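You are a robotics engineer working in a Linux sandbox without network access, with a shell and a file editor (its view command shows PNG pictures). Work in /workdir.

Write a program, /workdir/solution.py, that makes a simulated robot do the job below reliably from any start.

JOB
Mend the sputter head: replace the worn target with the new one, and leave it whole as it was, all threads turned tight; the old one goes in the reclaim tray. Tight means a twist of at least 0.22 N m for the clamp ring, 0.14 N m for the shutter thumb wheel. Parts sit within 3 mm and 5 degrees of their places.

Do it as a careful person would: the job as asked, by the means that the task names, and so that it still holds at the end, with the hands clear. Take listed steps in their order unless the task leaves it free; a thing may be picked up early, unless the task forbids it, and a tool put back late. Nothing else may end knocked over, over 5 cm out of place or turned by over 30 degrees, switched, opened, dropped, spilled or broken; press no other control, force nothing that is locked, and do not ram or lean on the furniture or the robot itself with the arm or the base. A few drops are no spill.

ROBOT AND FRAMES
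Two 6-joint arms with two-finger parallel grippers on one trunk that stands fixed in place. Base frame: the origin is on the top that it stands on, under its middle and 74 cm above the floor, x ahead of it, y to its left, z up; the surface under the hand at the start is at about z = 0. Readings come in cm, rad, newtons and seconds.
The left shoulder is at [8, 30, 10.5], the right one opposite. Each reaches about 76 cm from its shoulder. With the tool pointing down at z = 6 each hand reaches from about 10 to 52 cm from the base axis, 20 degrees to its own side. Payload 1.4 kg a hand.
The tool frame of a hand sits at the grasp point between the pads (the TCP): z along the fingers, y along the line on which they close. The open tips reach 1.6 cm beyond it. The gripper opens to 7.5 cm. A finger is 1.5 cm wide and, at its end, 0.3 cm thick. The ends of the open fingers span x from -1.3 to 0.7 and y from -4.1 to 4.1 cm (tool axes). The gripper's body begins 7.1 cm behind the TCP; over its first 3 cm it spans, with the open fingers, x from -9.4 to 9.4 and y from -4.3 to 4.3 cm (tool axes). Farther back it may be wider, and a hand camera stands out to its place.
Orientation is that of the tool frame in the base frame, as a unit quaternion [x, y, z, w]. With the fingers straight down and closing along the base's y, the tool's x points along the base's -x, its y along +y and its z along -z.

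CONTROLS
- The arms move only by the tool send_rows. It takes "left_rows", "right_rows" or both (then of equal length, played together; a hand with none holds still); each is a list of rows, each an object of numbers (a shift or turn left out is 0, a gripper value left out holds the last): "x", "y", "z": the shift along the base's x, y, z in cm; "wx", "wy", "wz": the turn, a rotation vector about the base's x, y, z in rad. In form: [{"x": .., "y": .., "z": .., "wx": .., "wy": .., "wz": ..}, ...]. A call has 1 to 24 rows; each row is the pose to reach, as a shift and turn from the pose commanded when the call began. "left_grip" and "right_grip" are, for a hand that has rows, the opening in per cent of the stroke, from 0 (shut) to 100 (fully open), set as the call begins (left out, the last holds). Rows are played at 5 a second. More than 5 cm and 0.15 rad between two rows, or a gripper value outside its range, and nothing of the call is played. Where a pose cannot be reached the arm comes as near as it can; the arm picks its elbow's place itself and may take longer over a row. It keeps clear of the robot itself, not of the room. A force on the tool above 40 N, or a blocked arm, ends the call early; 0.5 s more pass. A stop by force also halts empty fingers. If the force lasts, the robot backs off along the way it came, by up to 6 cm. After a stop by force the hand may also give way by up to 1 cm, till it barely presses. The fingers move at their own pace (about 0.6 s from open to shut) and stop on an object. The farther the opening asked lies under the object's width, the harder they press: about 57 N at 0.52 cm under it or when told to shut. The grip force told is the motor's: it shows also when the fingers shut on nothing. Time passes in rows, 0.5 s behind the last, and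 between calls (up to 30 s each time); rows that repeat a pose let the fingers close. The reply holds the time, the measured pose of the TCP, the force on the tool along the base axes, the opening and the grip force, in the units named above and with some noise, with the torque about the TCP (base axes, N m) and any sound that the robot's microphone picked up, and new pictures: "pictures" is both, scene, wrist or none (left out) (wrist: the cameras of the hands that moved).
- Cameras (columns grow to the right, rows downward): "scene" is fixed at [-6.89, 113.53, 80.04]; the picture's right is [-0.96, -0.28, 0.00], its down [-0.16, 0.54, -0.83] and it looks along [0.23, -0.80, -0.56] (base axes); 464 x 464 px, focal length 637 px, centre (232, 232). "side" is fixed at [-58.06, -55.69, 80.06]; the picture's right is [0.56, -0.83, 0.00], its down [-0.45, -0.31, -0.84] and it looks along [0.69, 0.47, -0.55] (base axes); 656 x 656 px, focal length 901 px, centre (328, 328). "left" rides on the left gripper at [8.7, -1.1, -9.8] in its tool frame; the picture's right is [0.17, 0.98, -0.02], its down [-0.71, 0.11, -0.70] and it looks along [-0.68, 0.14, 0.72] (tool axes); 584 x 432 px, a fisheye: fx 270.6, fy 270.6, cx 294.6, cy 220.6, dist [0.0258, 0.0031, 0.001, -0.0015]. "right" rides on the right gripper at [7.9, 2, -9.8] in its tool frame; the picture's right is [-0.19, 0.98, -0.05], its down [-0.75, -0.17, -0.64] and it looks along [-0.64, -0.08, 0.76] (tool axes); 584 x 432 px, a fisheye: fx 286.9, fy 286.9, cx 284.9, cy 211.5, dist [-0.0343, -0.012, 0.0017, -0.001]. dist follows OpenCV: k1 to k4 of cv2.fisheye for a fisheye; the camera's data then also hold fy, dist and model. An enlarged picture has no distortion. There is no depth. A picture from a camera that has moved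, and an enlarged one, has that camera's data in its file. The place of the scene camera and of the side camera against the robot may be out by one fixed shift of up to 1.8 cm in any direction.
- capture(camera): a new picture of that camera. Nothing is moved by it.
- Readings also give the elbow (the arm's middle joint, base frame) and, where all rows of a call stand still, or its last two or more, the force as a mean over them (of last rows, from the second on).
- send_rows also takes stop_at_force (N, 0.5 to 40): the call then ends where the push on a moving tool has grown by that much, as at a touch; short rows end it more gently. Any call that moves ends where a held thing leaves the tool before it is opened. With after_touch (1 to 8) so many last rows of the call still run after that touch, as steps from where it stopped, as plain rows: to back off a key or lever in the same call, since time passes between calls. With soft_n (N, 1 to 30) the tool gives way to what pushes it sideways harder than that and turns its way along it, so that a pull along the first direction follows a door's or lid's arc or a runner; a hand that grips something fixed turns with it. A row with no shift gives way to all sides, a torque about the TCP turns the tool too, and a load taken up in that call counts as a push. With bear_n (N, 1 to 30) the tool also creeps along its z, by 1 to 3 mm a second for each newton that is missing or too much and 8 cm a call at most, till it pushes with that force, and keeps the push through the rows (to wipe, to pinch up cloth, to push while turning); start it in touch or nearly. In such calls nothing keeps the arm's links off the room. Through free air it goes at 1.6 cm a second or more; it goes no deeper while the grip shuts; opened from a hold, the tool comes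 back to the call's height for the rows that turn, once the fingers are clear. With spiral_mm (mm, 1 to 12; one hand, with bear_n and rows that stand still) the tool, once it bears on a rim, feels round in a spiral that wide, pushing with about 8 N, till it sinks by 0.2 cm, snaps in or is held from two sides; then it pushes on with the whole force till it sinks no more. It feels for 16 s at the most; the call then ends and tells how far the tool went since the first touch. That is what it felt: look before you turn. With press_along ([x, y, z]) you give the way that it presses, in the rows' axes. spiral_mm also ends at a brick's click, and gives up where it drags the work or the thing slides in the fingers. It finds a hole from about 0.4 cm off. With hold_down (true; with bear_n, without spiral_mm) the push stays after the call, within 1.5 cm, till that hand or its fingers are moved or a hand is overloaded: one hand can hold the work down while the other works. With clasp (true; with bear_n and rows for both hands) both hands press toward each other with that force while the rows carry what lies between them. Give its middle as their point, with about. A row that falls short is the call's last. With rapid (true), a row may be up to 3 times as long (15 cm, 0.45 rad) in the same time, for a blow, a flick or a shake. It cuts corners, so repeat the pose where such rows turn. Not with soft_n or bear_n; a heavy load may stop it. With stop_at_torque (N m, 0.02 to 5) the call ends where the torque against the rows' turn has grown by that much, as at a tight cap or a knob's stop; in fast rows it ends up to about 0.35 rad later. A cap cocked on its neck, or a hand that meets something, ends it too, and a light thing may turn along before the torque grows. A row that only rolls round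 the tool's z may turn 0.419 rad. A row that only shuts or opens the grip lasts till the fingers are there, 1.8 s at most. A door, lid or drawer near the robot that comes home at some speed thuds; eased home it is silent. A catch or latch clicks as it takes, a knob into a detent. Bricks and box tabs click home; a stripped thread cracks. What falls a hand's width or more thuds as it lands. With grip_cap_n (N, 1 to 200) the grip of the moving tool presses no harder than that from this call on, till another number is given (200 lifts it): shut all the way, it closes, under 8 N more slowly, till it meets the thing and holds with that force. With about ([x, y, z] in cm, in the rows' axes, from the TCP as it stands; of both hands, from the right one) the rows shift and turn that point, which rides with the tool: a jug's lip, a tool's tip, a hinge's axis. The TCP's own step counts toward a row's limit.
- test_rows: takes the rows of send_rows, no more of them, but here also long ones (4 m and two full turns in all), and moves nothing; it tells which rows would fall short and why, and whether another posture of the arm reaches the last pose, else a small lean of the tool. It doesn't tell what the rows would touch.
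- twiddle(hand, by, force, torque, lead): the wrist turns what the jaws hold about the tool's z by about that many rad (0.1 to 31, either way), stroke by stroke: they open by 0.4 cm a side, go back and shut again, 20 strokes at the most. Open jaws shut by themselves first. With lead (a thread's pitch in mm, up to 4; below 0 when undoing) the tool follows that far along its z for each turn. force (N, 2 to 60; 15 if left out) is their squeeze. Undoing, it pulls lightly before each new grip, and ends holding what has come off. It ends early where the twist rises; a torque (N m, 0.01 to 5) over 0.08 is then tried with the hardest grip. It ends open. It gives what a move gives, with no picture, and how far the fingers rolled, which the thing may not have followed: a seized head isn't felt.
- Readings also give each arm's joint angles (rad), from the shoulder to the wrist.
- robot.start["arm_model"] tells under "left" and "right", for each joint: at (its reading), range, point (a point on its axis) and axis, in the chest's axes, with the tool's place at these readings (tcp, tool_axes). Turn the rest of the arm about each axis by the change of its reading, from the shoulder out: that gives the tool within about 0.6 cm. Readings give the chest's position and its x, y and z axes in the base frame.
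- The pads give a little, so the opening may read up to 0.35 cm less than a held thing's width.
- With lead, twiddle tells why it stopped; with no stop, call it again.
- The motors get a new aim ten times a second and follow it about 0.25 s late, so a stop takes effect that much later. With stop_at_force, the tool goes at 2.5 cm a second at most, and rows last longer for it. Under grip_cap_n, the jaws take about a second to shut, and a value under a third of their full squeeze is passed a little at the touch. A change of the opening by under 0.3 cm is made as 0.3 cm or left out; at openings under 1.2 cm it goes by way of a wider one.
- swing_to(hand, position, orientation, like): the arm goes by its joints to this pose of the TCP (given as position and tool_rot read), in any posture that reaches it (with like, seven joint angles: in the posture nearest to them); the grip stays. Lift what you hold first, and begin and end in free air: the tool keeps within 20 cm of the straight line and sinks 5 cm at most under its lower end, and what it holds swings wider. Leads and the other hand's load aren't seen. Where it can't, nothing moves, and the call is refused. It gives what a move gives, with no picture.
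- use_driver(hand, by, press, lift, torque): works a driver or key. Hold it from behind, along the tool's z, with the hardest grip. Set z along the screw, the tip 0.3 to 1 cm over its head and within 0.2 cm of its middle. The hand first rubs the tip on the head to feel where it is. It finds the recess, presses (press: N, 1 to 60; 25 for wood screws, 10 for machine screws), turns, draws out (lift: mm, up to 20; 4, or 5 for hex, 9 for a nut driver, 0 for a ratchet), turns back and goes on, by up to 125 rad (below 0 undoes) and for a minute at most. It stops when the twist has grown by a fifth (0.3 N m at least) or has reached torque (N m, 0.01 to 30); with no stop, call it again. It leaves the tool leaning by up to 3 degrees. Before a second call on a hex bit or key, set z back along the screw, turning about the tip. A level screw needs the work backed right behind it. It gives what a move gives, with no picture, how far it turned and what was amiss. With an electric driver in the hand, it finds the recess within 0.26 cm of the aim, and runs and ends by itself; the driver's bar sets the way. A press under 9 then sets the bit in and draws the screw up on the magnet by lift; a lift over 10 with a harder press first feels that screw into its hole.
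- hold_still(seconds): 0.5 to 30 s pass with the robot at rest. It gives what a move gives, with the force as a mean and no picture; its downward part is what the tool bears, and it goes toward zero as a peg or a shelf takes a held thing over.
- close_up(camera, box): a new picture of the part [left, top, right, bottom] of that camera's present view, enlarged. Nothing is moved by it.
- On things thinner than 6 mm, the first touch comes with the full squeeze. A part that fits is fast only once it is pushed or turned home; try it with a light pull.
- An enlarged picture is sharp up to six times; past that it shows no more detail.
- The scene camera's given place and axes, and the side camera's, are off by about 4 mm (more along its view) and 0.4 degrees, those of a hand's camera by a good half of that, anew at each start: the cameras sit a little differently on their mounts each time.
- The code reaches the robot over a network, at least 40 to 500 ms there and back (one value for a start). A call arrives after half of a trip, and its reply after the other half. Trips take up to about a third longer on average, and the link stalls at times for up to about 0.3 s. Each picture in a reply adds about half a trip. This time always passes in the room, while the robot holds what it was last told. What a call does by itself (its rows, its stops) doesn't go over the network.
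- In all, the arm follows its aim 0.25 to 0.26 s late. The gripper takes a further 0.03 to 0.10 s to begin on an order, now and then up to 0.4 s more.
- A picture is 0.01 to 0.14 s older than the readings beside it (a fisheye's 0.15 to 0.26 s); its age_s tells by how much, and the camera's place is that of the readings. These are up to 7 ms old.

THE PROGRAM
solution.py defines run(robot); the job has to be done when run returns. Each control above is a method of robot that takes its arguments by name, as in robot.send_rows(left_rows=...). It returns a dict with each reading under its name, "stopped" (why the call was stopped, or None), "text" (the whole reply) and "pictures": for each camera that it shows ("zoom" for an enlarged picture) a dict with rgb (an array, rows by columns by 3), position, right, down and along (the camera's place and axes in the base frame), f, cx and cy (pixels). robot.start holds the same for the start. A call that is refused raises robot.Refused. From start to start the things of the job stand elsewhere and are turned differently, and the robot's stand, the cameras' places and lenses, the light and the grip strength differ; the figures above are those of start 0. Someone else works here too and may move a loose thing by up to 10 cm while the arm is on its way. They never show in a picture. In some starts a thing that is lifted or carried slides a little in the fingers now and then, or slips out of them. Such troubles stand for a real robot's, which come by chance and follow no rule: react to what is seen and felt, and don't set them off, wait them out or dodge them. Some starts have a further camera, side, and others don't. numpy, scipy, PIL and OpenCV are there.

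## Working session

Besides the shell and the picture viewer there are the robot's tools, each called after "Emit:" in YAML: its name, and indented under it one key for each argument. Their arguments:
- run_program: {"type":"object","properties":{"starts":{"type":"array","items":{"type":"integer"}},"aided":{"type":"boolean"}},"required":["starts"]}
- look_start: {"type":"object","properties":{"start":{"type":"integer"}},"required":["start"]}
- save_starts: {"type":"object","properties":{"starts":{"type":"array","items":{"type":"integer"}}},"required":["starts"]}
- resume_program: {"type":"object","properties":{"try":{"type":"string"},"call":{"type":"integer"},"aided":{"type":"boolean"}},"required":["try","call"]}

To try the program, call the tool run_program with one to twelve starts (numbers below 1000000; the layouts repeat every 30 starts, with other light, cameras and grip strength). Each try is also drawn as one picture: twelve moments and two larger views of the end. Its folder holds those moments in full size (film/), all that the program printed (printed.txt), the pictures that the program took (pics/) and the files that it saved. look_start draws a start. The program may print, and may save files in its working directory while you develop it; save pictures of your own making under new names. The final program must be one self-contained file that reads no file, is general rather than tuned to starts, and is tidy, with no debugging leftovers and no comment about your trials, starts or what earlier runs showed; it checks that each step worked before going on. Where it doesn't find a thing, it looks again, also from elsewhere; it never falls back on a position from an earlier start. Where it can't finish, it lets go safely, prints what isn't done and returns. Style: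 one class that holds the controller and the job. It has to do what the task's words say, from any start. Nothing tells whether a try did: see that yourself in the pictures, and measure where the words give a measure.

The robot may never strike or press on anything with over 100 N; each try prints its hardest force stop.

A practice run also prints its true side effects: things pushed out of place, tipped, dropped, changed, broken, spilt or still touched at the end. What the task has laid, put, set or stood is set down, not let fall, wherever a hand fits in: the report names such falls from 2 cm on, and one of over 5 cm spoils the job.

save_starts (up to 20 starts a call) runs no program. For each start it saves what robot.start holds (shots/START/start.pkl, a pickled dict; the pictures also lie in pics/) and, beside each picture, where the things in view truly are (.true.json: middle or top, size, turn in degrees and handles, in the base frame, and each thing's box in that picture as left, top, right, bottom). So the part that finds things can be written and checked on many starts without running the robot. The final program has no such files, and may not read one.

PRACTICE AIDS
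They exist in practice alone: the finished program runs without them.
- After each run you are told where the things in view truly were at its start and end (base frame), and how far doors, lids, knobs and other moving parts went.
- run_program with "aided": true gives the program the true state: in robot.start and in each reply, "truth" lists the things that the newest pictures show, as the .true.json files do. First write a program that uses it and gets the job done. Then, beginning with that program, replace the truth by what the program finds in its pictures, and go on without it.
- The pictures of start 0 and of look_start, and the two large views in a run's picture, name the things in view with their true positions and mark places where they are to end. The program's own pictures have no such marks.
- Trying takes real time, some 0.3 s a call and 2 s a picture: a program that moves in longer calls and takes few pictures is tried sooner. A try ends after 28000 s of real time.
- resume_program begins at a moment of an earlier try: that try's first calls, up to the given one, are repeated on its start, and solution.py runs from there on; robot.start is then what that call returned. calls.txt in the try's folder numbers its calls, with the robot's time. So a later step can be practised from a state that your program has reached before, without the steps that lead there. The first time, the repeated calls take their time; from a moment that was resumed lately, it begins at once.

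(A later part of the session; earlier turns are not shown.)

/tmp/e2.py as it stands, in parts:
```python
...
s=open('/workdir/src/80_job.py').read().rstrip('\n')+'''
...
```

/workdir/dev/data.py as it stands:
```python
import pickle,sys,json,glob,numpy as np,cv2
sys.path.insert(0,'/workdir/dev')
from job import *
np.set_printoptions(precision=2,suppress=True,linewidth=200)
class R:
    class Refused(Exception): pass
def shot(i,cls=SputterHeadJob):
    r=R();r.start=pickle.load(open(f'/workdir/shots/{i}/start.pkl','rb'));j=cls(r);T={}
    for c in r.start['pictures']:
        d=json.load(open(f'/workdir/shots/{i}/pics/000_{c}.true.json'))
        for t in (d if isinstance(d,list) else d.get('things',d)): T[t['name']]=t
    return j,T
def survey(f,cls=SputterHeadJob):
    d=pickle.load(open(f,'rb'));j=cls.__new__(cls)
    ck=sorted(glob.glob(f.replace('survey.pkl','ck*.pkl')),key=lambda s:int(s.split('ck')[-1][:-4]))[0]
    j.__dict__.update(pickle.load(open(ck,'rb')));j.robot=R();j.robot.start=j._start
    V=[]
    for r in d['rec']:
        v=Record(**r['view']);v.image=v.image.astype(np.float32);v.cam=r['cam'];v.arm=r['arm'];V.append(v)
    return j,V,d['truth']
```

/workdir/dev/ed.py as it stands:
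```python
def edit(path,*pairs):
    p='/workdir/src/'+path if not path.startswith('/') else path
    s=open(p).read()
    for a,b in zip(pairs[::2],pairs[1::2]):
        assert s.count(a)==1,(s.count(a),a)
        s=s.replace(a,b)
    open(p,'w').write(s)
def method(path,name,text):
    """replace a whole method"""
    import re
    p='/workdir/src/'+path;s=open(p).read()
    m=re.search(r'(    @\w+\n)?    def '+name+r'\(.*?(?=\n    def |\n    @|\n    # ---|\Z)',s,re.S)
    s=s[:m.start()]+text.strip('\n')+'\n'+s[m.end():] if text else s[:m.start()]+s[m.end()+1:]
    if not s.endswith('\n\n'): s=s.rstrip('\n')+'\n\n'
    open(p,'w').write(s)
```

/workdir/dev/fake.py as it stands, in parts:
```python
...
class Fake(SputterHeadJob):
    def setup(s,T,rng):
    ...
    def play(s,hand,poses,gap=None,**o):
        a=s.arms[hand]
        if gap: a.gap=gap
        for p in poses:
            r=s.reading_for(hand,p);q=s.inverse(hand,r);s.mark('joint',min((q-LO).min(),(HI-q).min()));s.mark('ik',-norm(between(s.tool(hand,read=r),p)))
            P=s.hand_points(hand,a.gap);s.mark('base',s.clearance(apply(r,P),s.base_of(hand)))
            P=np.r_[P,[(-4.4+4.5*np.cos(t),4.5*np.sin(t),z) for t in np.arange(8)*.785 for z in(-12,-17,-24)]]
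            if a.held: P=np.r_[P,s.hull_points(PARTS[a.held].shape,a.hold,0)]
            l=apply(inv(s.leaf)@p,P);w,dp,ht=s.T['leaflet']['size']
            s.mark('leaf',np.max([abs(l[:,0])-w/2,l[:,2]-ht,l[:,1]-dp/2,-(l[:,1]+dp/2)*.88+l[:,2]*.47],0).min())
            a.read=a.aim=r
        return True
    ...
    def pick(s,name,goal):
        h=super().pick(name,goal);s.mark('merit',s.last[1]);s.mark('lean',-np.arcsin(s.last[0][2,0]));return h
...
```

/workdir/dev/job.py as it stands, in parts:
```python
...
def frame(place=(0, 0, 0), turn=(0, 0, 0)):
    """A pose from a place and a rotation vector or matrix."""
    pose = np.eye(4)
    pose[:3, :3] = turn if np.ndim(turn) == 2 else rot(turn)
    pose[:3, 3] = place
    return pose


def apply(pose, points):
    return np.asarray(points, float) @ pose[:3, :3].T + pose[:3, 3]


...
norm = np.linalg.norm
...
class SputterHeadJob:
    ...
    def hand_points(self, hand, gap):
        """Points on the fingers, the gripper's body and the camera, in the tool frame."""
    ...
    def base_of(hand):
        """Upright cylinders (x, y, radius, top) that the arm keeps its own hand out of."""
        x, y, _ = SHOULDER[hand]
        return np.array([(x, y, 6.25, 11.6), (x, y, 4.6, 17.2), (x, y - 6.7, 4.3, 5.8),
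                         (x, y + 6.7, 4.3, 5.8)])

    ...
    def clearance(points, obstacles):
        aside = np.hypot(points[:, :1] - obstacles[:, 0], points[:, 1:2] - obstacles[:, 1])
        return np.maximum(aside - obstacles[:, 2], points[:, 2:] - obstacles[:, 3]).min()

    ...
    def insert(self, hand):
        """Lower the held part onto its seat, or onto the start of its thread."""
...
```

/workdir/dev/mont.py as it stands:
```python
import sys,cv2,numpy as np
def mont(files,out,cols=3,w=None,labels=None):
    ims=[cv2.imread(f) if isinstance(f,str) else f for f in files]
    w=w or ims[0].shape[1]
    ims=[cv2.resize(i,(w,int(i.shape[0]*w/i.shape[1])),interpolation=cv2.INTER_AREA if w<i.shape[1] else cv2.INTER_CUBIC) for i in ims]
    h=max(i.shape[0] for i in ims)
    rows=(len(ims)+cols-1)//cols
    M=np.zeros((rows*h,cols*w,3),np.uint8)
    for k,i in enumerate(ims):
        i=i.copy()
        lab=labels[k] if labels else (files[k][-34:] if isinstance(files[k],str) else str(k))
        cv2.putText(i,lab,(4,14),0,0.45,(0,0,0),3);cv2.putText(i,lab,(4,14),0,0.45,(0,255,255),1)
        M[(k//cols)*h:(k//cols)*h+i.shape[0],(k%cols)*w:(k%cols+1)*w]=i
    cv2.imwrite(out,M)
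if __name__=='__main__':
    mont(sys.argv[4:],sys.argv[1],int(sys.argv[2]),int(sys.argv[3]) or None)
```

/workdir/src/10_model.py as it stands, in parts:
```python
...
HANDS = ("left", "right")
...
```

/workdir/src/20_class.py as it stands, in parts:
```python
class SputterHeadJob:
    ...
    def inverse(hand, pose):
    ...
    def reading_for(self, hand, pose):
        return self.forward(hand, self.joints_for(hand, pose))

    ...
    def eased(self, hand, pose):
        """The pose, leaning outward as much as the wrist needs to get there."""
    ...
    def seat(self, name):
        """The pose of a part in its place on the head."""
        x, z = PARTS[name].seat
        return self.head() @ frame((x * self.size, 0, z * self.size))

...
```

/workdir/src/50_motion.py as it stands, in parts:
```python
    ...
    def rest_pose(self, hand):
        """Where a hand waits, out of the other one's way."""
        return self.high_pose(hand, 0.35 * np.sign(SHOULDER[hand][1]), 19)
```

Emit:
run_program:
  starts: [96,99,101,102,105,106,107,108,109,110,112,113]

```text
start 96: the program ran to its end; ended at 501 s after 284 calls; force stops 0; side effects: spu target is still touched; picture: runs/024_start96/film.png
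truly, at the start (base frame, cm): head flange middle [19.5, 4.3, 6.1], turned -139.0 degrees; new target middle [11.7, 43.6, 1.1], turned 99.0 degrees; aperture ring middle [19.5, 4.3, 7.2], turned -139.0 degrees; shutter middle [17.7, 2.7, 9.2], turned -139.0 degrees; friction collar middle [14.7, 0.2, 10.6], turned -139.0 degrees; cathode shield middle [19.5, 4.3, 4.1], turned -139.0 degrees; shutter thumb wheel middle [14.7, 0.2, 11.8], turned -139.0 degrees; spu scrap top [19.4, -17.9, 0.1], turned -97.0 degrees; leaflet middle [40.4, 26.8, 12.5], turned -76.0 degrees; orange duster middle [43.3, -16.3, 1.8], its own corners [[41.7, -14.7, -0.2], [45.0, -25.1, 0.0], [36.5, -12.0, 0.8], [42.6, -5.8, -0.2]], 18% lying open; reclaim tray middle [19.4, -17.9, 0.9], turned -97.0 degrees; spares board middle [14.8, 45.3, 0.1], turned -78.0 degrees; jar lid middle [69.1, 19.2, 8.3], turned 48.0 degrees; sample jar middle [69.1, 19.2, 4.2], turned 48.0 degrees
truly, at the end (base frame, cm): head flange middle [19.5, 4.3, 6.1], turned -140.0 degrees; new target middle [6.8, 42.3, 2.1], turned 69.0 degrees; aperture ring middle [21.3, 27.5, 5.8], turned -96.0 degrees; shutter middle [31.1, -3.0, 0.5], turned -128.0 degrees; friction collar middle [7.3, 10.6, 0.1], turned -122.0 degrees; clamp ring middle [23.9, 55.3, 0.8], turned -120.0 degrees; cathode shield middle [21.3, 27.5, 2.6], turned -96.0 degrees; shutter thumb wheel middle [23.4, 20.0, 0.4], turned 125.0 degrees; worn target middle [19.0, -17.3, 0.7], turned -97.0 degrees; spu scrap top [19.4, -17.9, 0.1], turned -97.0 degrees; spares board middle [14.8, 45.4, 0.1], turned -78.0 degrees; reclaim tray middle [19.4, -17.9, 0.9], turned -97.0 degrees; orange duster middle [43.3, -16.3, 1.8], its own corners [[41.7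, -14.7, -0.2], [45.0, -25.1, 0.0], [36.5, -12.0, 0.8], [42.6, -5.8, -0.2]], 18% lying open; leaflet middle [40.4, 26.8, 12.5], turned -76.0 degrees
Setback: stopped in row 4 (left hand): the held thing left the tool; the commanded pose is now the measured one.
Setback: stopped in row 9 (left hand): the held thing left the tool; the commanded pose is now the measured one.
Setback: the left arm fell short.
Setback: the left arm fell short.
Setback: the left arm fell short.
Setback: the left arm fell short.
Setback: the left arm fell short.
Stopped: no luck with the new target. Not done: put on the new target, put on the clamp ring, put on the shield, put on the shutter, put on the friction collar, put on the thumb wheel.
The left hand can't get clear: the left arm fell short.

start 99: the program ran to its end; ended at 905 s after 541 calls; force stops 0; side effects: none; picture: runs/024_start99/film.png
truly, at the start (base frame, cm): head flange middle [24.1, 10.8, 5.1], turned -111.0 degrees; new target middle [14.6, 47.4, 0.6], turned -70.0 degrees; aperture ring middle [24.1, 10.8, 6.1], turned -111.0 degrees; shutter middle [23.3, 8.7, 8.0], turned -111.0 degrees; friction collar middle [22.0, 5.3, 9.2], turned -111.0 degrees; cathode shield middle [24.1, 10.8, 3.2], turned -111.0 degrees; shutter thumb wheel middle [22.0, 5.3, 10.4], turned -111.0 degrees; spu scrap top [26.1, -15.9, -0.5], turned -61.0 degrees; leaflet middle [41.8, 20.2, 11.6], turned -78.0 degrees; orange duster middle [46.4, -16.1, 1.3], its own corners [[44.9, -14.4, -0.7], [47.9, -25.0, -0.6], [39.7, -11.6, 0.3], [46.0, -5.5, -0.8]], 18% lying open; reclaim tray middle [26.1, -15.9, 0.4], turned -61.0 degrees; spares board middle [13.1, 46.9, -0.4], turned -57.0 degrees; jar lid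 middle [66.8, 17.9, 7.2], turned 1.0 degrees; sample jar middle [66.8, 17.9, 3.4], turned 1.0 degrees; code reader book-in key middle [71.2, 35.6, 2.1], slid to -0.0 (shut 0.0, open 0.3)
truly, at the end (base frame, cm): head flange middle [24.1, 10.8, 5.1], turned -111.0 degrees; new target middle [24.1, 10.8, 4.3], turned 164.0 degrees; aperture ring middle [24.0, 10.8, 6.1], turned -111.0 degrees; shutter middle [23.3, 8.7, 8.0], turned -112.0 degrees; friction collar middle [21.9, 5.3, 9.2], turned -118.0 degrees; clamp ring middle [24.1, 10.8, 4.2], turned -47.0 degrees; cathode shield middle [24.1, 10.8, 3.2], turned -113.0 degrees; shutter thumb wheel middle [22.0, 5.3, 10.4], turned -174.0 degrees; worn target middle [25.2, -14.8, 0.2], turned -142.0 degrees; spu scrap top [26.1, -15.9, -0.5], turned -61.0 degrees; spares board middle [13.2, 46.9, -0.4], turned -57.0 degrees; leaflet middle [41.8, 20.2, 11.6], turned -78.0 degrees; reclaim tray middle [26.1, -15.9, 0.4], turned -61.0 degrees; orange duster middle [46.4, -16.1, 1.3], its own corners [[44.9, -14.4, -0.7], [47.9, -25.0, -0.6], [39.7, -11.6, 0.3], [46.0, -5.5, -0.8]], 18% lying open
truly, parts that move: code reader book-in key slides from 0 (shut) to 3 (open) mm: -0 at the start, -0 to -0 on the way, -0 at the end
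Setback: the worn target can't be brought to its place in this grip.
The new target is in, the head is whole and tight, the old target is in the tray.

start 101: the program ran to its end; ended at 831 s after 544 calls; force stops 0; side effects: none; picture: runs/024_start101/film.png
truly, at the start (base frame, cm): head flange middle [23.5, 6.3, 5.8], turned -100.0 degrees; new target middle [23.2, 35.7, 0.8], turned -12.0 degrees; aperture ring middle [23.5, 6.3, 6.9], turned -100.0 degrees; shutter middle [23.1, 4.0, 8.9], turned -100.0 degrees; friction collar middle [22.5, 0.1, 10.3], turned -100.0 degrees; cathode shield middle [23.5, 6.3, 3.8], turned -100.0 degrees; shutter thumb wheel middle [22.4, 0.1, 11.5], turned -100.0 degrees; spu scrap top [21.3, -19.0, -0.3], turned -101.0 degrees; orange duster middle [41.1, -25.1, 1.5], its own corners [[39.9, -23.2, -0.5], [40.9, -34.1, -0.4], [35.3, -19.4, 0.5], [42.6, -14.6, -0.6]], 18% lying open; spares board middle [25.5, 40.0, -0.3], turned -101.0 degrees; leaflet middle [47.4, 18.2, 12.1], turned -94.0 degrees; reclaim tray middle [21.3, -19.0, 0.6], turned -101.0 degrees; jar lid middle [74.0, -1.5, 8.4], turned 24.0 degrees
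truly, at the end (base frame, cm): head flange middle [23.5, 6.4, 5.8], turned -100.0 degrees; new target middle [23.5, 6.4, 4.9], turned -98.0 degrees; aperture ring middle [23.5, 6.4, 6.9], turned -109.0 degrees; shutter middle [23.1, 4.0, 8.9], turned -100.0 degrees; friction collar middle [22.4, 0.1, 10.3], turned -92.0 degrees; cathode shield middle [23.5, 6.4, 3.8], turned -114.0 degrees; shutter thumb wheel middle [22.4, 0.1, 11.5], turned 154.0 degrees; worn target middle [21.4, -18.7, 0.4], turned 160.0 degrees; spu scrap top [21.3, -19.0, -0.3], turned -101.0 degrees; spares board middle [25.5, 40.0, -0.3], turned -101.0 degrees; reclaim tray middle [21.3, -19.0, 0.6], turned -101.0 degrees; orange duster middle [41.1, -25.1, 1.5], its own corners [[39.9, -23.2, -0.5], [40.9, -34.1, -0.4], [35.3, -19.4, 0.5], [42.6, -14.6, -0.6]], 18% lying open; leaflet middle [47.4, 18.2, 12.1], turned -94.0 degrees
The new target is in, the head is whole and tight, the old target is in the tray.

start 102: the program ran to its end; ended at 794 s after 529 calls; force stops 0; side effects: none; picture: runs/024_start102/film.png
truly, at the start (base frame, cm): head flange middle [22.7, 11.3, 5.1], turned -45.0 degrees; new target middle [28.2, 45.4, 0.7], turned -120.0 degrees; aperture ring middle [22.7, 11.3, 6.1], turned -45.0 degrees; shutter middle [24.2, 9.8, 7.9], turned -45.0 degrees; friction collar middle [26.8, 7.3, 9.2], turned -45.0 degrees; cathode shield middle [22.7, 11.3, 3.3], turned -45.0 degrees; shutter thumb wheel middle [26.8, 7.2, 10.3], turned -45.0 degrees; spu scrap top [17.8, -12.9, -0.4], turned -115.0 degrees; leaflet middle [48.8, 24.9, 12.2], turned -102.0 degrees; orange duster middle [38.4, -20.9, 1.4], its own corners [[37.5,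 -18.9, -0.6], [36.8, -29.8, -0.5], [33.6, -14.5, 0.4], [41.5, -10.9, -0.6]], 18% lying open; spares board middle [30.0, 46.4, -0.3], turned -113.0 degrees; reclaim tray middle [17.8, -12.9, 0.4], turned -115.0 degrees; code reader book-in key middle [79.2, 19.3, 2.2], slid to -0.0 (shut 0.0, open 0.3); jar lid middle [71.8, -2.0, 7.3], turned 62.0 degrees; sample jar middle [71.8, -2.0, 3.5], turned 62.0 degrees
truly, at the end (base frame, cm): head flange middle [22.7, 11.3, 5.1], turned -45.0 degrees; new target middle [22.7, 11.3, 4.3], turned 160.0 degrees; aperture ring middle [22.7, 11.3, 6.1], turned -39.0 degrees; shutter middle [24.3, 9.8, 7.9], turned -46.0 degrees; friction collar middle [26.7, 7.2, 9.2], turned -53.0 degrees; cathode shield middle [22.7, 11.3, 3.3], turned -39.0 degrees; shutter thumb wheel middle [26.8, 7.2, 10.3], turned -160.0 degrees; worn target middle [17.6, -13.0, 0.2], turned -75.0 degrees; spu scrap top [17.8, -12.9, -0.4], turned -115.0 degrees; spares board middle [30.0, 46.4, -0.3], turned -113.0 degrees; orange duster middle [38.4, -20.9, 1.4], its own corners [[37.5, -18.9, -0.6], [36.8, -29.8, -0.5], [33.6, -14.5, 0.4], [41.5, -10.9, -0.6]], 18% lying open; leaflet middle [48.8, 24.9, 12.2], turned -102.0 degrees; reclaim tray middle [17.8, -12.9, 0.4], turned -115.0 degrees
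truly, parts that move: code reader book-in key slides from 0 (shut) to 3 (open) mm: -0 at the start, -0 to -0 on the way, -0 at the end
The new target is in, the head is whole and tight, the old target is in the tray.

start 105: the program ran to its end; ended at 820 s after 538 calls; force stops 0; side effects: none; picture: runs/024_start105/film.png
truly, at the start (base frame, cm): head flange middle [21.4, -4.0, 6.2], turned -162.0 degrees; new target middle [14.7, 18.9, 0.5], turned 83.0 degrees; aperture ring middle [21.4, -4.0, 7.3], turned -162.0 degrees; shutter middle [19.1, -4.7, 9.2], turned -162.0 degrees; friction collar middle [15.4, -5.9, 10.6], turned -162.0 degrees; cathode shield middle [21.4, -4.0, 4.2], turned -162.0 degrees; shutter thumb wheel middle [15.4, -5.9, 11.8], turned -162.0 degrees; spu scrap top [36.2, -27.9, 0.2], turned -46.0 degrees; reclaim tray middle [36.2, -27.9, 1.0], turned -46.0 degrees; orange duster middle [55.0, -39.7, 1.9], its own corners [[53.4, -38.1, -0.1], [56.9, -48.5, 0.1], [48.1, -35.6, 1.0], [54.0, -29.2, -0.1]], 18% lying open; spares board middle [21.4, 23.9, 0.2], turned -31.0 degrees; leaflet middle [52.7, -4.0, 12.1], turned -79.0 degrees; code reader cord middle [79.9, 48.7, 6.8]
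truly, at the end (base frame, cm): head flange middle [21.4, -4.0, 6.2], turned -162.0 degrees; new target middle [21.4, -4.0, 5.3], turned 23.0 degrees; aperture ring middle [21.4, -4.0, 7.3], turned -107.0 degrees; shutter middle [19.1, -4.8, 9.3], turned -163.0 degrees; friction collar middle [15.4, -5.9, 10.6], turned -156.0 degrees; cathode shield middle [21.4, -4.0, 4.2], turned -107.0 degrees; shutter thumb wheel middle [15.4, -5.9, 11.8], turned -59.0 degrees; worn target middle [36.3, -28.2, 0.8], turned 141.0 degrees; spu scrap top [36.2, -27.9, 0.2], turned -46.0 degrees; reclaim tray middle [36.2, -27.9, 1.0], turned -46.0 degrees; spares board middle [21.4, 23.9, 0.2], turned -31.0 degrees; orange duster middle [55.0, -39.7, 1.9], its own corners [[53.4, -38.1, -0.1], [56.9, -48.5, 0.1], [48.1, -35.6, 1.0], [54.0, -29.2, -0.1]], 18% lying open; leaflet middle [52.7, -4.0, 12.1], turned -79.0 degrees
The new target is in, the head is whole and tight, the old target is in the tray.

start 106: the program ran to its end; ended at 792 s after 494 calls; force stops 0; side effects: none; picture: runs/024_start106/film.png
truly, at the start (base frame, cm): head flange middle [30.3, 16.8, 5.7], turned -70.0 degrees; new target middle [29.9, 40.3, 0.7], turned -152.0 degrees; aperture ring middle [30.3, 16.8, 6.8], turned -70.0 degrees; shutter middle [31.1, 14.6, 8.8], turned -70.0 degrees; friction collar middle [32.4, 11.0, 10.1], turned -70.0 degrees; cathode shield middle [30.3, 16.8, 3.7], turned -70.0 degrees; shutter thumb wheel middle [32.4, 10.9, 11.3], turned -70.0 degrees; spu scrap top [26.2, -12.1, -0.3], turned -69.0 degrees; orange duster middle [39.9, -30.1, 1.4], its own corners [[39.0, -28.0, -0.5], [38.3, -38.9, -0.4], [35.0, -23.6, 0.5],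 [43.0, -20.0, -0.6]], 18% lying open; spares board middle [28.7, 36.8, -0.3], turned -96.0 degrees; leaflet middle [50.6, 7.4, 11.7], turned -101.0 degrees; reclaim tray middle [26.2, -12.1, 0.6], turned -69.0 degrees; jar lid middle [77.6, -10.5, 8.1], turned 20.0 degrees; sample jar middle [77.6, -10.5, 3.9], turned 20.0 degrees
truly, at the end (base frame, cm): head flange middle [30.3, 16.8, 5.7], turned -70.0 degrees; new target middle [30.3, 16.8, 4.8], turned -171.0 degrees; aperture ring middle [30.3, 16.8, 6.8], turned -69.0 degrees; shutter middle [31.1, 14.6, 8.8], turned -71.0 degrees; friction collar middle [32.3, 10.9, 10.1], turned -44.0 degrees; cathode shield middle [30.3, 16.8, 3.7], turned -69.0 degrees; shutter thumb wheel middle [32.4, 10.9, 11.3], turned -20.0 degrees; worn target middle [26.2, -12.1, 0.4], turned -135.0 degrees; spu scrap top [26.2, -12.1, -0.3], turned -69.0 degrees; spares board middle [28.7, 36.8, -0.3], turned -96.0 degrees; orange duster middle [39.9, -30.1, 1.4], its own corners [[39.0, -28.0, -0.5], [38.3, -38.9, -0.4], [35.0, -23.6, 0.5], [43.0, -20.0, -0.6]], 18% lying open; reclaim tray middle [26.2, -12.1, 0.6], turned -69.0 degrees; leaflet middle [50.6, 7.4, 11.7], turned -101.0 degrees
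The new target is in, the head is whole and tight, the old target is in the tray.

start 107: the program ran to its end; ended at 947 s after 536 calls; force stops 0; side effects: none; picture: runs/024_start107/film.png
truly, at the start (base frame, cm): head flange middle [14.9, -10.4, 5.9], turned -95.0 degrees; new target middle [26.7, 15.1, 0.0], turned 62.0 degrees; aperture ring middle [14.9, -10.4, 6.9], turned -95.0 degrees; shutter middle [14.7, -12.8, 8.9], turned -95.0 degrees; friction collar middle [14.3, -16.7, 10.3], turned -95.0 degrees; cathode shield middle [14.9, -10.4, 3.8], turned -95.0 degrees; shutter thumb wheel middle [14.3, -16.8, 11.5], turned -95.0 degrees; spu scrap top [26.0, -41.7, -0.3], turned -69.0 degrees; leaflet middle [48.5, -16.6, 12.3], turned -93.0 degrees; reclaim tray middle [26.0, -41.7, 0.6], turned -69.0 degrees; spares board middle [18.2, 15.9, -0.3], turned -124.0 degrees; orange duster middle [44.6, -51.3, 1.5], its own corners [[43.4, -49.4, -0.5], [44.6, -60.3, -0.4], [38.7, -45.8, 0.5], [46.0, -40.8, -0.6]], 18% lying open; jar lid middle [74.1, -22.0, 8.0], turned 48.0 degrees; sample jar middle [74.1, -22.0, 3.9], turned 48.0 degrees; code reader book-in key middle [77.8, -4.5, 2.3], slid to -0.0 (shut 0.0, open 0.3)
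truly, at the end (base frame, cm): head flange middle [14.9, -10.4, 5.9], turned -95.0 degrees; new target middle [14.9, -10.4, 5.0], turned 6.0 degrees; aperture ring middle [14.9, -10.4, 6.9], turned -97.0 degrees; shutter middle [14.7, -12.8, 8.9], turned -96.0 degrees; friction collar middle [14.2, -16.8, 10.3], turned -79.0 degrees; cathode shield middle [14.9, -10.4, 3.8], turned -96.0 degrees; shutter thumb wheel middle [14.3, -16.8, 11.5], turned -139.0 degrees; worn target middle [25.6, -41.7, 0.4], turned 168.0 degrees; spu scrap top [26.0, -41.7, -0.3], turned -69.0 degrees; reclaim tray middle [26.0, -41.7, 0.6], turned -69.0 degrees; spares board middle [18.2, 15.9, -0.3], turned -124.0 degrees; orange duster middle [44.6, -51.3, 1.5], its own corners [[43.4, -49.4, -0.5], [44.6, -60.3, -0.4], [38.7, -45.8, 0.5], [46.0, -40.8, -0.6]], 18% lying open; leaflet middle [48.5, -16.6, 12.3], turned -93.0 degrees
truly, parts that move: code reader book-in key slides from 0 (shut) to 3 (open) mm: -0 at the start, -0 to -0 on the way, -0 at the end
The new target is in, the head is whole and tight, the old target is in the tray.

start 108: the program ran to its end; ended at 848 s after 495 calls; force stops 0; side effects: none; picture: runs/024_start108/film.png
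truly, at the start (base frame, cm): head flange middle [37.5, -27.2, 6.4], turned 4.0 degrees; new target middle [12.1, -11.3, 0.4], turned 160.0 degrees; aperture ring middle [37.5, -27.2, 7.5], turned 4.0 degrees; shutter middle [40.0, -27.1, 9.6], turned 4.0 degrees; friction collar middle [43.9, -26.8, 11.0], turned 5.0 degrees; cathode shield middle [37.5, -27.2, 4.3], turned 4.0 degrees; shutter thumb wheel middle [44.0, -26.7, 12.2], turned 4.0 degrees; spu scrap top [53.2, -36.5, 0.2], turned -23.0 degrees; reclaim tray middle [53.2, -36.5, 1.0], turned -23.0 degrees; code reader book-in key middle [60.8, 28.9, 2.7], slid to -0.0 (shut 0.0, open 0.3); code reader cord middle [38.3, 56.7, 6.8]; code reader book-out key middle [65.2, 35.6, 2.7], slid to -0.0 (shut 0.0, open 0.3); leaflet middle [48.9, 1.4, 12.1], turned -30.0 degrees; spares board middle [14.4, -4.0, 0.2], turned 143.0 degrees; fitted case middle [18.3, 23.9, -20.4], turned -40.0 degrees; orange duster middle [80.6, -24.9, 1.9], its own corners [[78.4, -24.8, -0.1], [88.1, -30.0, 0.0], [72.8, -26.6, 0.9], [72.8, -17.8, -0.1]], 18% lying open
truly, at the end (base frame, cm): head flange middle [37.5, -27.2, 6.4], turned 4.0 degrees; new target middle [37.5, -27.2, 5.5], turned 84.0 degrees; aperture ring middle [37.5, -27.2, 7.5], turned 4.0 degrees; shutter middle [39.9, -27.1, 9.6], turned 4.0 degrees; friction collar middle [44.0, -26.8, 11.0], turned 3.0 degrees; cathode shield middle [37.5, -27.2, 4.3], turned 4.0 degrees; shutter thumb wheel middle [44.0, -26.8, 12.2], turned 95.0 degrees; worn target middle [53.3, -36.6, 0.8], turned -9.0 degrees; spu scrap top [53.2, -36.5, 0.2], turned -23.0 degrees; reclaim tray middle [53.2, -36.5, 1.0], turned -23.0 degrees; spares board middle [14.4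, -4.0, 0.2], turned 143.0 degrees; fitted case middle [18.3, 23.9, -20.4], turned -40.0 degrees; code reader book-in key middle [60.8, 28.9, 2.7], slid to -0.0 (shut 0.0, open 0.3); leaflet middle [48.9, 1.4, 12.1], turned -30.0 degrees
truly, parts that move: code reader book-in key slides from 0 (shut) to 3 (open) mm: -0 at the start, -0 to -0 on the way, -0 at the end; code reader book-out key slides from 0 (shut) to 3 (open) mm: -0 at the start, -0 to -0 on the way, -0 at the end
The new target is in, the head is whole and tight, the old target is in the tray.

start 109: the program ran to its end; ended at 926 s after 567 calls; force stops 0; side effects: none; picture: runs/024_start109/film.png
truly, at the start (base frame, cm): head flange middle [22.0, 12.5, 6.4], turned -80.0 degrees; new target middle [16.0, 42.0, 1.1], turned 145.0 degrees; aperture ring middle [22.0, 12.5, 7.5], turned -80.0 degrees; shutter middle [22.5, 10.1, 9.6], turned -80.0 degrees; friction collar middle [23.3, 6.0, 11.1], turned -79.0 degrees; cathode shield middle [22.0, 12.5, 4.2], turned -80.0 degrees; shutter thumb wheel middle [23.3, 6.0, 12.3], turned -80.0 degrees; spu scrap top [28.2, -11.7, -0.1], turned -110.0 degrees; leaflet middle [48.6, 22.1, 12.5], turned -81.0 degrees; orange duster middle [47.2, -22.5, 1.7], its own corners [[45.8, -20.8, -0.3], [47.9, -31.5, -0.2], [40.9, -17.5, 0.7], [47.7, -12.0, -0.4]], 18% lying open; reclaim tray middle [28.2, -11.7, 0.7], turned -110.0 degrees; spares board middle [20.9, 38.3, 0.0], turned -81.0 degrees; jar lid middle [69.6, 10.5, 8.7], turned -23.0 degrees; sample jar middle [69.6, 10.5, 4.4], turned -23.0 degrees; code reader book-in key middle [76.4, 26.8, 2.5], slid to -0.0 (shut 0.0, open 0.3)
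truly, at the end (base frame, cm): head flange middle [22.0, 12.5, 6.4], turned -80.0 degrees; new target middle [22.0, 12.6, 5.4], turned -7.0 degrees; aperture ring middle [22.0, 12.6, 7.5], turned -99.0 degrees; shutter middle [22.6, 10.1, 9.6], turned -81.0 degrees; friction collar middle [23.2, 6.0, 11.1], turned -89.0 degrees; cathode shield middle [22.0, 12.5, 4.2], turned -99.0 degrees; shutter thumb wheel middle [23.3, 5.9, 12.3], turned 93.0 degrees; worn target middle [28.1, -11.7, 0.6], turned -72.0 degrees; spu scrap top [28.2, -11.7, -0.1], turned -110.0 degrees; spares board middle [20.9, 38.3, 0.0], turned -81.0 degrees; leaflet middle [48.6, 22.1, 12.5], turned -81.0 degrees; reclaim tray middle [28.2, -11.7, 0.7], turned -110.0 degrees; orange duster middle [47.2, -22.5, 1.7], its own corners [[45.8, -20.8, -0.3], [47.9, -31.5, -0.2], [40.9, -17.5, 0.7], [47.7, -12.0, -0.4]], 18% lying open
truly, parts that move: code reader book-in key slides from 0 (shut) to 3 (open) mm: -0 at the start, -0 to -0 on the way, -0 at the end
Setback: stopped in row 13 (left hand): the held thing left the tool; the commanded pose is now the measured one.
The new target is in, the head is whole and tight, the old target is in the tray.

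start 110: the program ran to its end; ended at 919 s after 517 calls; force stops 0; side effects: none; picture: runs/024_start110/film.png
truly, at the start (base frame, cm): head flange middle [26.0, 11.0, 5.4], turned -100.0 degrees; new target middle [32.9, 39.3, 0.8], turned 75.0 degrees; aperture ring middle [26.0, 11.0, 6.4], turned -100.0 degrees; shutter middle [25.7, 8.8, 8.2], turned -100.0 degrees; friction collar middle [25.0, 5.3, 9.5], turned -100.0 degrees; cathode shield middle [26.0, 11.0, 3.5], turned -100.0 degrees; shutter thumb wheel middle [25.0, 5.2, 10.6], turned -100.0 degrees; spu scrap top [23.2, -9.0, -0.2], turned -92.0 degrees; orange duster middle [38.7, -23.4, 1.5], its own corners [[37.9, -21.3, -0.5], [36.8, -32.2, -0.3], [34.1, -16.8, 0.5], [42.1, -13.4, -0.5]], 18% lying open; spares board middle [32.8, 42.8, -0.2], turned -95.0 degrees; leaflet middle [47.6, 7.7, 11.9], turned -101.0 degrees; reclaim tray middle [23.2, -9.0, 0.6], turned -92.0 degrees; jar lid middle [68.9, -9.9, 8.3], turned 35.0 degrees; sample jar middle [68.9, -9.9, 4.0], turned 35.0 degrees; code reader book-in key middle [80.7, 15.6, 2.3], slid to -0.0 (shut 0.0, open 0.3)
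truly, at the end (base frame, cm): head flange middle [26.0, 11.0, 5.4], turned -100.0 degrees; new target middle [26.0, 11.0, 4.6], turned 25.0 degrees; aperture ring middle [26.0, 11.0, 6.4], turned -99.0 degrees; shutter middle [25.6, 8.8, 8.2], turned -100.0 degrees; friction collar middle [24.9, 5.2, 9.5], turned -98.0 degrees; cathode shield middle [26.0, 11.0, 3.5], turned -99.0 degrees; shutter thumb wheel middle [25.0, 5.2, 10.6], turned -52.0 degrees; worn target middle [23.1, -8.8, 0.4], turned -145.0 degrees; spu scrap top [23.2, -9.0, -0.2], turned -92.0 degrees; spares board middle [32.8, 42.8, -0.2], turned -95.0 degrees; orange duster middle [38.7, -23.4, 1.5], its own corners [[37.9, -21.3, -0.5], [36.8, -32.2, -0.3], [34.1, -16.8, 0.5], [42.1, -13.4, -0.5]], 18% lying open; reclaim tray middle [23.2, -9.0, 0.6], turned -92.0 degrees; leaflet middle [47.6, 7.7, 11.9], turned -101.0 degrees
truly, parts that move: code reader book-in key slides from 0 (shut) to 3 (open) mm: -0 at the start, -0 to -0 on the way, -0 at the end
The new target is in, the head is whole and tight, the old target is in the tray.

start 112: the program ran to its end; ended at 915 s after 565 calls; force stops 0; side effects: none; picture: runs/024_start112/film.png
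truly, at the start (base frame, cm): head flange middle [23.2, 1.3, 5.6], turned -9.0 degrees; new target middle [29.0, 26.0, 0.7], turned 29.0 degrees; aperture ring middle [23.2, 1.3, 6.7], turned -9.0 degrees; shutter middle [25.5, 0.9, 8.6], turned -9.0 degrees; friction collar middle [29.3, 0.3, 10.0], turned -9.0 degrees; cathode shield middle [23.2, 1.3, 3.6], turned -9.0 degrees; shutter thumb wheel middle [29.3, 0.3, 11.1], turned -9.0 degrees; spu scrap top [28.7, -26.8, -0.3], turned -117.0 degrees; orange duster middle [45.5, -36.9, 1.4], its own corners [[44.2, -35.0, -0.6], [45.6, -45.9, -0.4], [39.5, -31.5, 0.5], [46.7, -26.4, -0.6]], 18% lying open; spares board middle [23.6, 26.9, -0.3], turned -67.0 degrees; reclaim tray middle [28.7, -26.8, 0.5], turned -117.0 degrees; leaflet middle [43.2, 4.7, 11.6], turned -86.0 degrees; jar lid middle [71.7, -6.7, 8.6], turned 34.0 degrees; sample jar middle [71.7, -6.7, 4.2], turned 34.0 degrees
truly, at the end (base frame, cm): head flange middle [23.2, 1.3, 5.6], turned -9.0 degrees; new target middle [23.2, 1.4, 4.8], turned -100.0 degrees; shutter middle [25.5, 1.0, 8.6], turned -10.0 degrees; friction collar middle [29.3, 0.3, 10.0], turned -14.0 degrees; shutter thumb wheel middle [29.3, 0.3, 11.1], turned 18.0 degrees; worn target middle [28.7, -27.1, 0.4], turned -65.0 degrees; spu scrap top [28.7, -26.8, -0.3], turned -117.0 degrees; spares board middle [23.6, 26.9, -0.3], turned -67.0 degrees; reclaim tray middle [28.7, -26.8, 0.5], turned -117.0 degrees; orange duster middle [45.5, -36.9, 1.4], its own corners [[44.2, -35.0, -0.6], [45.6, -45.9, -0.4], [39.5, -31.5, 0.5], [46.7, -26.4, -0.6]], 18% lying open; leaflet middle [43.2, 4.7, 11.6], turned -86.0 degrees
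Setback: stopped in row 4 (left hand): the held thing left the tool; the commanded pose is now the measured one.
The new target is in, the head is whole and tight, the old target is in the tray.

start 113: the program ran to its end; ended at 855 s after 541 calls; force stops 0; side effects: none; picture: runs/024_start113/film.png
truly, at the start (base frame, cm): head flange middle [17.9, 10.3, 6.2], turned -98.0 degrees; new target middle [23.8, 34.2, 1.2], turned -69.0 degrees; aperture ring middle [17.9, 10.3, 7.3], turned -98.0 degrees; shutter middle [17.6, 7.9, 9.3], turned -98.0 degrees; friction collar middle [17.0, 4.0, 10.7], turned -98.0 degrees; cathode shield middle [17.9, 10.3, 4.2], turned -98.0 degrees; shutter thumb wheel middle [17.0, 3.9, 11.9], turned -98.0 degrees; spu scrap top [27.5, -16.3, 0.1], turned -107.0 degrees; orange duster middle [38.9, -35.6, 1.8], its own corners [[37.9, -33.6, -0.2], [37.6, -44.5, 0.0], [33.7, -29.4, 0.9], [41.6, -25.4, -0.2]], 18% lying open; reclaim tray middle [27.5, -16.3, 0.9], turned -107.0 degrees; spares board middle [20.3, 33.0, 0.1], turned -114.0 degrees; leaflet middle [48.1, -2.6, 12.1], turned -96.0 degrees; jar lid middle [66.3, -19.8, 8.1], turned 38.0 degrees; sample jar middle [66.3, -19.8, 4.1], turned 38.0 degrees
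truly, at the end (base frame, cm): head flange middle [17.9, 10.3, 6.2], turned -98.0 degrees; new target middle [17.9, 10.3, 5.3], turned 163.0 degrees; aperture ring middle [17.9, 10.3, 7.3], turned -91.0 degrees; shutter middle [17.6, 7.9, 9.3], turned -99.0 degrees; friction collar middle [17.0, 4.0, 10.7], turned -104.0 degrees; clamp ring middle [17.9, 10.3, 5.2], turned 165.0 degrees; cathode shield middle [17.9, 10.3, 4.2], turned -100.0 degrees; shutter thumb wheel middle [17.0, 3.9, 11.9], turned 135.0 degrees; worn target middle [27.0, -15.9, 0.8], turned -131.0 degrees; spu scrap top [27.4, -16.3, 0.1], turned -107.0 degrees; spares board middle [20.3, 33.0, 0.1], turned -114.0 degrees; orange duster middle [38.9, -35.6, 1.8], its own corners [[37.9, -33.6, -0.2], [37.6, -44.5, 0.0], [33.7, -29.4, 0.9], [41.6, -25.4, -0.2]], 18% lying open; reclaim tray middle [27.4, -16.3, 0.9], turned -107.0 degrees; leaflet middle [48.1, -2.6, 12.1], turned -96.0 degrees
Setback: the shutter isn't where it was.
The new target is in, the head is whole and tight, the old target is in the tray.
```

```bash
cd /workdir && mkdir -p keep && cp solution.py keep/v1.py && cp -r src keep/src_v1 && ls runs/024_start96/pics | grep png | tail -32 | tr '\n' ' '; sed -n '225,284p' runs/024_start96/calls.txt | awk '{printf "%s:%s ",$1,$4}'
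```

```text
165_zoom.png 178_zoom.png 180_zoom.png 187_zoom.png 196_zoom.png 199_zoom.png 204_zoom.png 208_zoom.png 213_zoom.png 218_zoom.png 223_zoom.png 228_zoom.png 234_zoom.png 237_zoom.png 245_zoom.png 250_zoom.png 257_zoom.png 259_left.png 260_zoom.png 263_zoom.png 270_zoom.png 272_left.png 275_zoom.png 279_zoom.png 281_left.png 285_zoom.png 293_zoom.png 300_zoom.png 304_left.png 305_zoom.png 308_zoom.png 314_zoom.png 225:close_up 226:send_rows 227:send_rows 228:send_rows 229:send_rows 230:send_rows 231:send_rows 232:close_up 233:send_rows 234:capture 235:send_rows 236:close_up 237:send_rows 238:send_rows 239:send_rows 240:close_up 241:send_rows 242:capture 243:send_rows 244:send_rows 245:send_rows 246:close_up 247:send_rows 248:send_rows 249:send_rows 250:send_rows 251:send_rows 252:send_rows 253:close_up 254:send_rows 255:hold_still 256:send_rows 257:send_rows 258:send_rows 259:send_rows 260:close_up 261:send_rows 262:send_rows 263:capture 264:close_up 265:send_rows 266:send_rows 267:close_up 268:send_rows 269:send_rows 270:send_rows 271:send_rows 272:send_rows 273:close_up 274:send_rows 275:hold_still 276:send_rows 277:hold_still 278:send_rows 279:hold_still 280:send_rows 281:hold_still 282:send_rows 283:hold_still 284:send_rows 
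```

View /workdir/runs/024_start96/film.png

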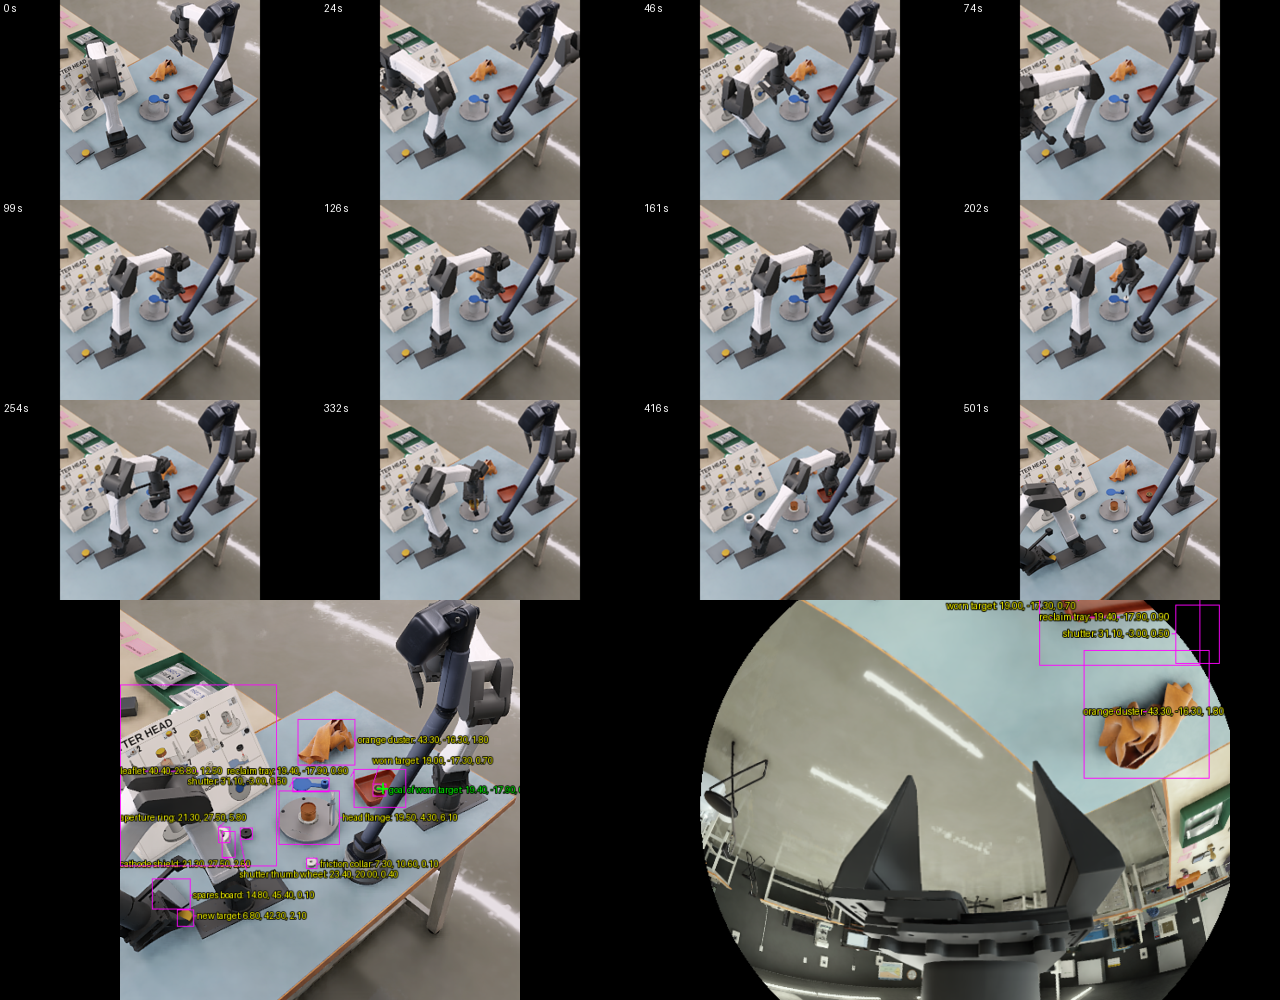

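```bash
cd /workdir && rm -f v/a.jpg; cd runs/024_start96/pics; python3 /workdir/dev/mont.py /workdir/v/a.jpg 4 420 257_zoom.png 259_left.png 285_zoom.png 293_zoom.png 304_left.png 305_zoom.png 308_zoom.png 314_zoom.png; cat 314_zoom.json | head -c 700
```

```text
{"position": [8.7, 40.12, 15.39], "right": [-0.9894, -0.1441, 0.0173], "down": [-0.1337, 0.951, 0.2785], "along": [-0.0566, 0.2733, -0.9603], "f": 1453.3, "cx": 129.2, "cy": 479.5, "age_s": 0.192}
```

View /workdir/v/a.jpg

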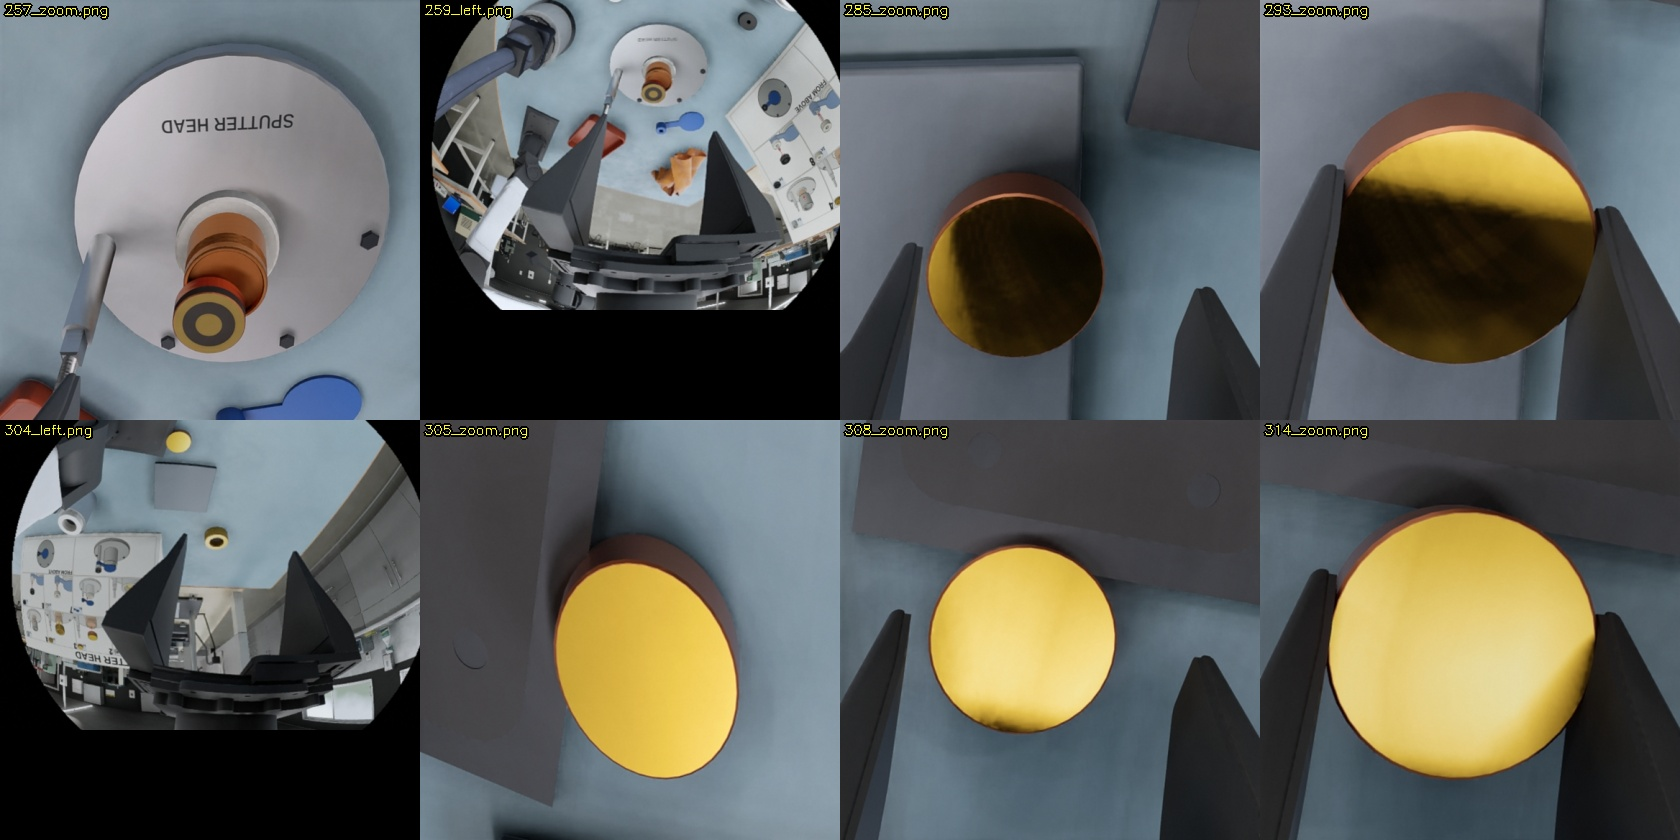

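```bash
cd /workdir && python3 - <<'EOF'
import sys; sys.path.insert(0,'/workdir/dev')
from ed import *
edit('/workdir/dev/fake.py',"r=s.reading_for(hand,p);q=","p=s.eased(hand,p);r=s.reading_for(hand,p);q=")
EOF
cat > dev/t_near.py <<'EOF'
import sys; sys.path.insert(0,'/workdir/dev')
from fake import *
def one(x,y,tl,seed,name='new target',verbose=False,lay=6):
    j,T=shot(lay,Fake);j.setup(T,np.random.default_rng(seed));j.mounted=[];j.lying={}
    for h in HANDS: j.arms[h].read=j.arms[h].aim=j.reading_for(h,j.eased(h,j.rest_pose(h)))
    o=np.array([x-6,y-30.]);o/=norm(o)
    j.lying[name]=frame((x,y,j.state[2]+0.2),tl*np.array([-o[1],o[0],0]));j.hand='left';err=''
    if verbose:
        pl=j.play
        def play(h,ps,gap=None,**o):
            for p in ps: pl(h,[p],gap);a=j.arms[h];print(a.read[:3,3],j.inverse(h,a.read),round(j.clearance(apply(a.read,j.hand_points(h,a.gap)),j.base_of(h)),2))
            print();return True
        j.play=play
    try: j.what='pick';h=j.pick(name,j.seat(name));j.what='ins';j.insert(h)
    except RuntimeError as e: err=str(e)
    return {k:j.worst[k] for k in('base','merit','lean','joint')},err
if __name__=='__main__':
    for seed in range(6): print(one(6.8,42.3,0.17,seed))
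    for b in (-1.57,-1.1,-0.6,0,0.6,1.1,1.57,1.9):
        print(b,end=': ')
        for r in (8,9.5,11,12.5,14,16):
            w,e=one(6+r*np.cos(b),30+r*np.sin(b),0,int(r*7+b*10)+20);print(f"{r}:{'X' if e else ''}{w['base'][0]}/{w['merit'][0]}/{w['lean'][0]}",end='  ')
        print()
EOF
python3 dev/t_near.py
```

```text
({'base': (1.13, 'ins'), 'merit': (0.79, 'pick'), 'lean': (-0.31, 'pick'), 'joint': (0.05, 'ins')}, '')
({'base': (0.89, 'ins'), 'merit': (0.63, 'pick'), 'lean': (-0.46, 'pick'), 'joint': (0.05, 'pick')}, '')
({'base': (-1.94, 'pick'), 'merit': (-0.0, 'pick'), 'lean': (0.36, 'pick'), 'joint': (-0.04, 'ins')}, '')
({'base': (1.04, 'pick'), 'merit': (0.76, 'pick'), 'lean': (-0.47, 'pick'), 'joint': (0.05, 'ins')}, '')
({'base': (1.31, 'ins'), 'merit': (0.97, 'pick'), 'lean': (-0.14, 'pick'), 'joint': (0.05, 'ins')}, '')
({'base': (1.22, 'pick'), 'merit': (0.97, 'pick'), 'lean': (-0.46, 'pick'), 'joint': (0.05, 'ins')}, '')
-1.57: 8:-6.21/-0.01/-0.15  9.5:-6.13/-0.02/-0.15  11:5.22/0.41/0.6  12.5:7.72/0.66/-0.3  14:1.45/1.0/-0.15  16:1.11/0.64/0.2  
-1.1: 8:-6.11/-0.01/-0.0  9.5:0.59/0.27/-0.45  11:1.08/0.61/-0.0  12.5:1.25/0.87/-0.15  14:1.86/1.0/0.2  16:2.05/1.0/0.2  
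-0.6: 8:0.75/0.19/-0.45  9.5:0.71/0.14/-0.45  11:1.26/0.83/-0.15  12.5:1.65/1.0/0.2  14:1.51/1.0/0.2  16:2.28/1.0/0.2  
0: 8:1.15/0.8/-0.45  9.5:1.2/0.75/-0.3  11:1.34/1.0/-0.3  12.5:1.46/1.0/0.2  14:1.38/1.0/0.2  16:2.82/1.0/0.2  
0.6: 8:-5.95/-0.01/0.3  9.5:-6.21/-0.0/-0.3  11:1.6/1.0/-0.15  12.5:1.29/0.87/-0.0  14:1.59/0.99/0.2  16:2.62/1.0/0.2  
1.1: 8:-5.19/-0.01/-0.3  9.5:-6.12/-0.01/-0.3  11:-3.61/1.0/-0.3  12.5:1.5/1.0/-0.45  14:1.5/1.0/0.1  16:1.65/1.0/0.2  
1.57: 8:-6.04/-0.0/-0.3  9.5:-5.89/-0.02/0.6  11:-2.7/-0.01/0.45  12.5:1.14/0.73/-0.3  14:1.48/1.0/-0.3  16:1.5/1.0/0.2  
1.9: 8:-6.03/-0.01/-0.45  9.5:-0.52/-0.0/-0.45  11:0.38/0.03/-0.45  12.5:1.19/0.74/0.2  14:1.31/0.89/0.2  16:1.75/1.0/0.2  
```

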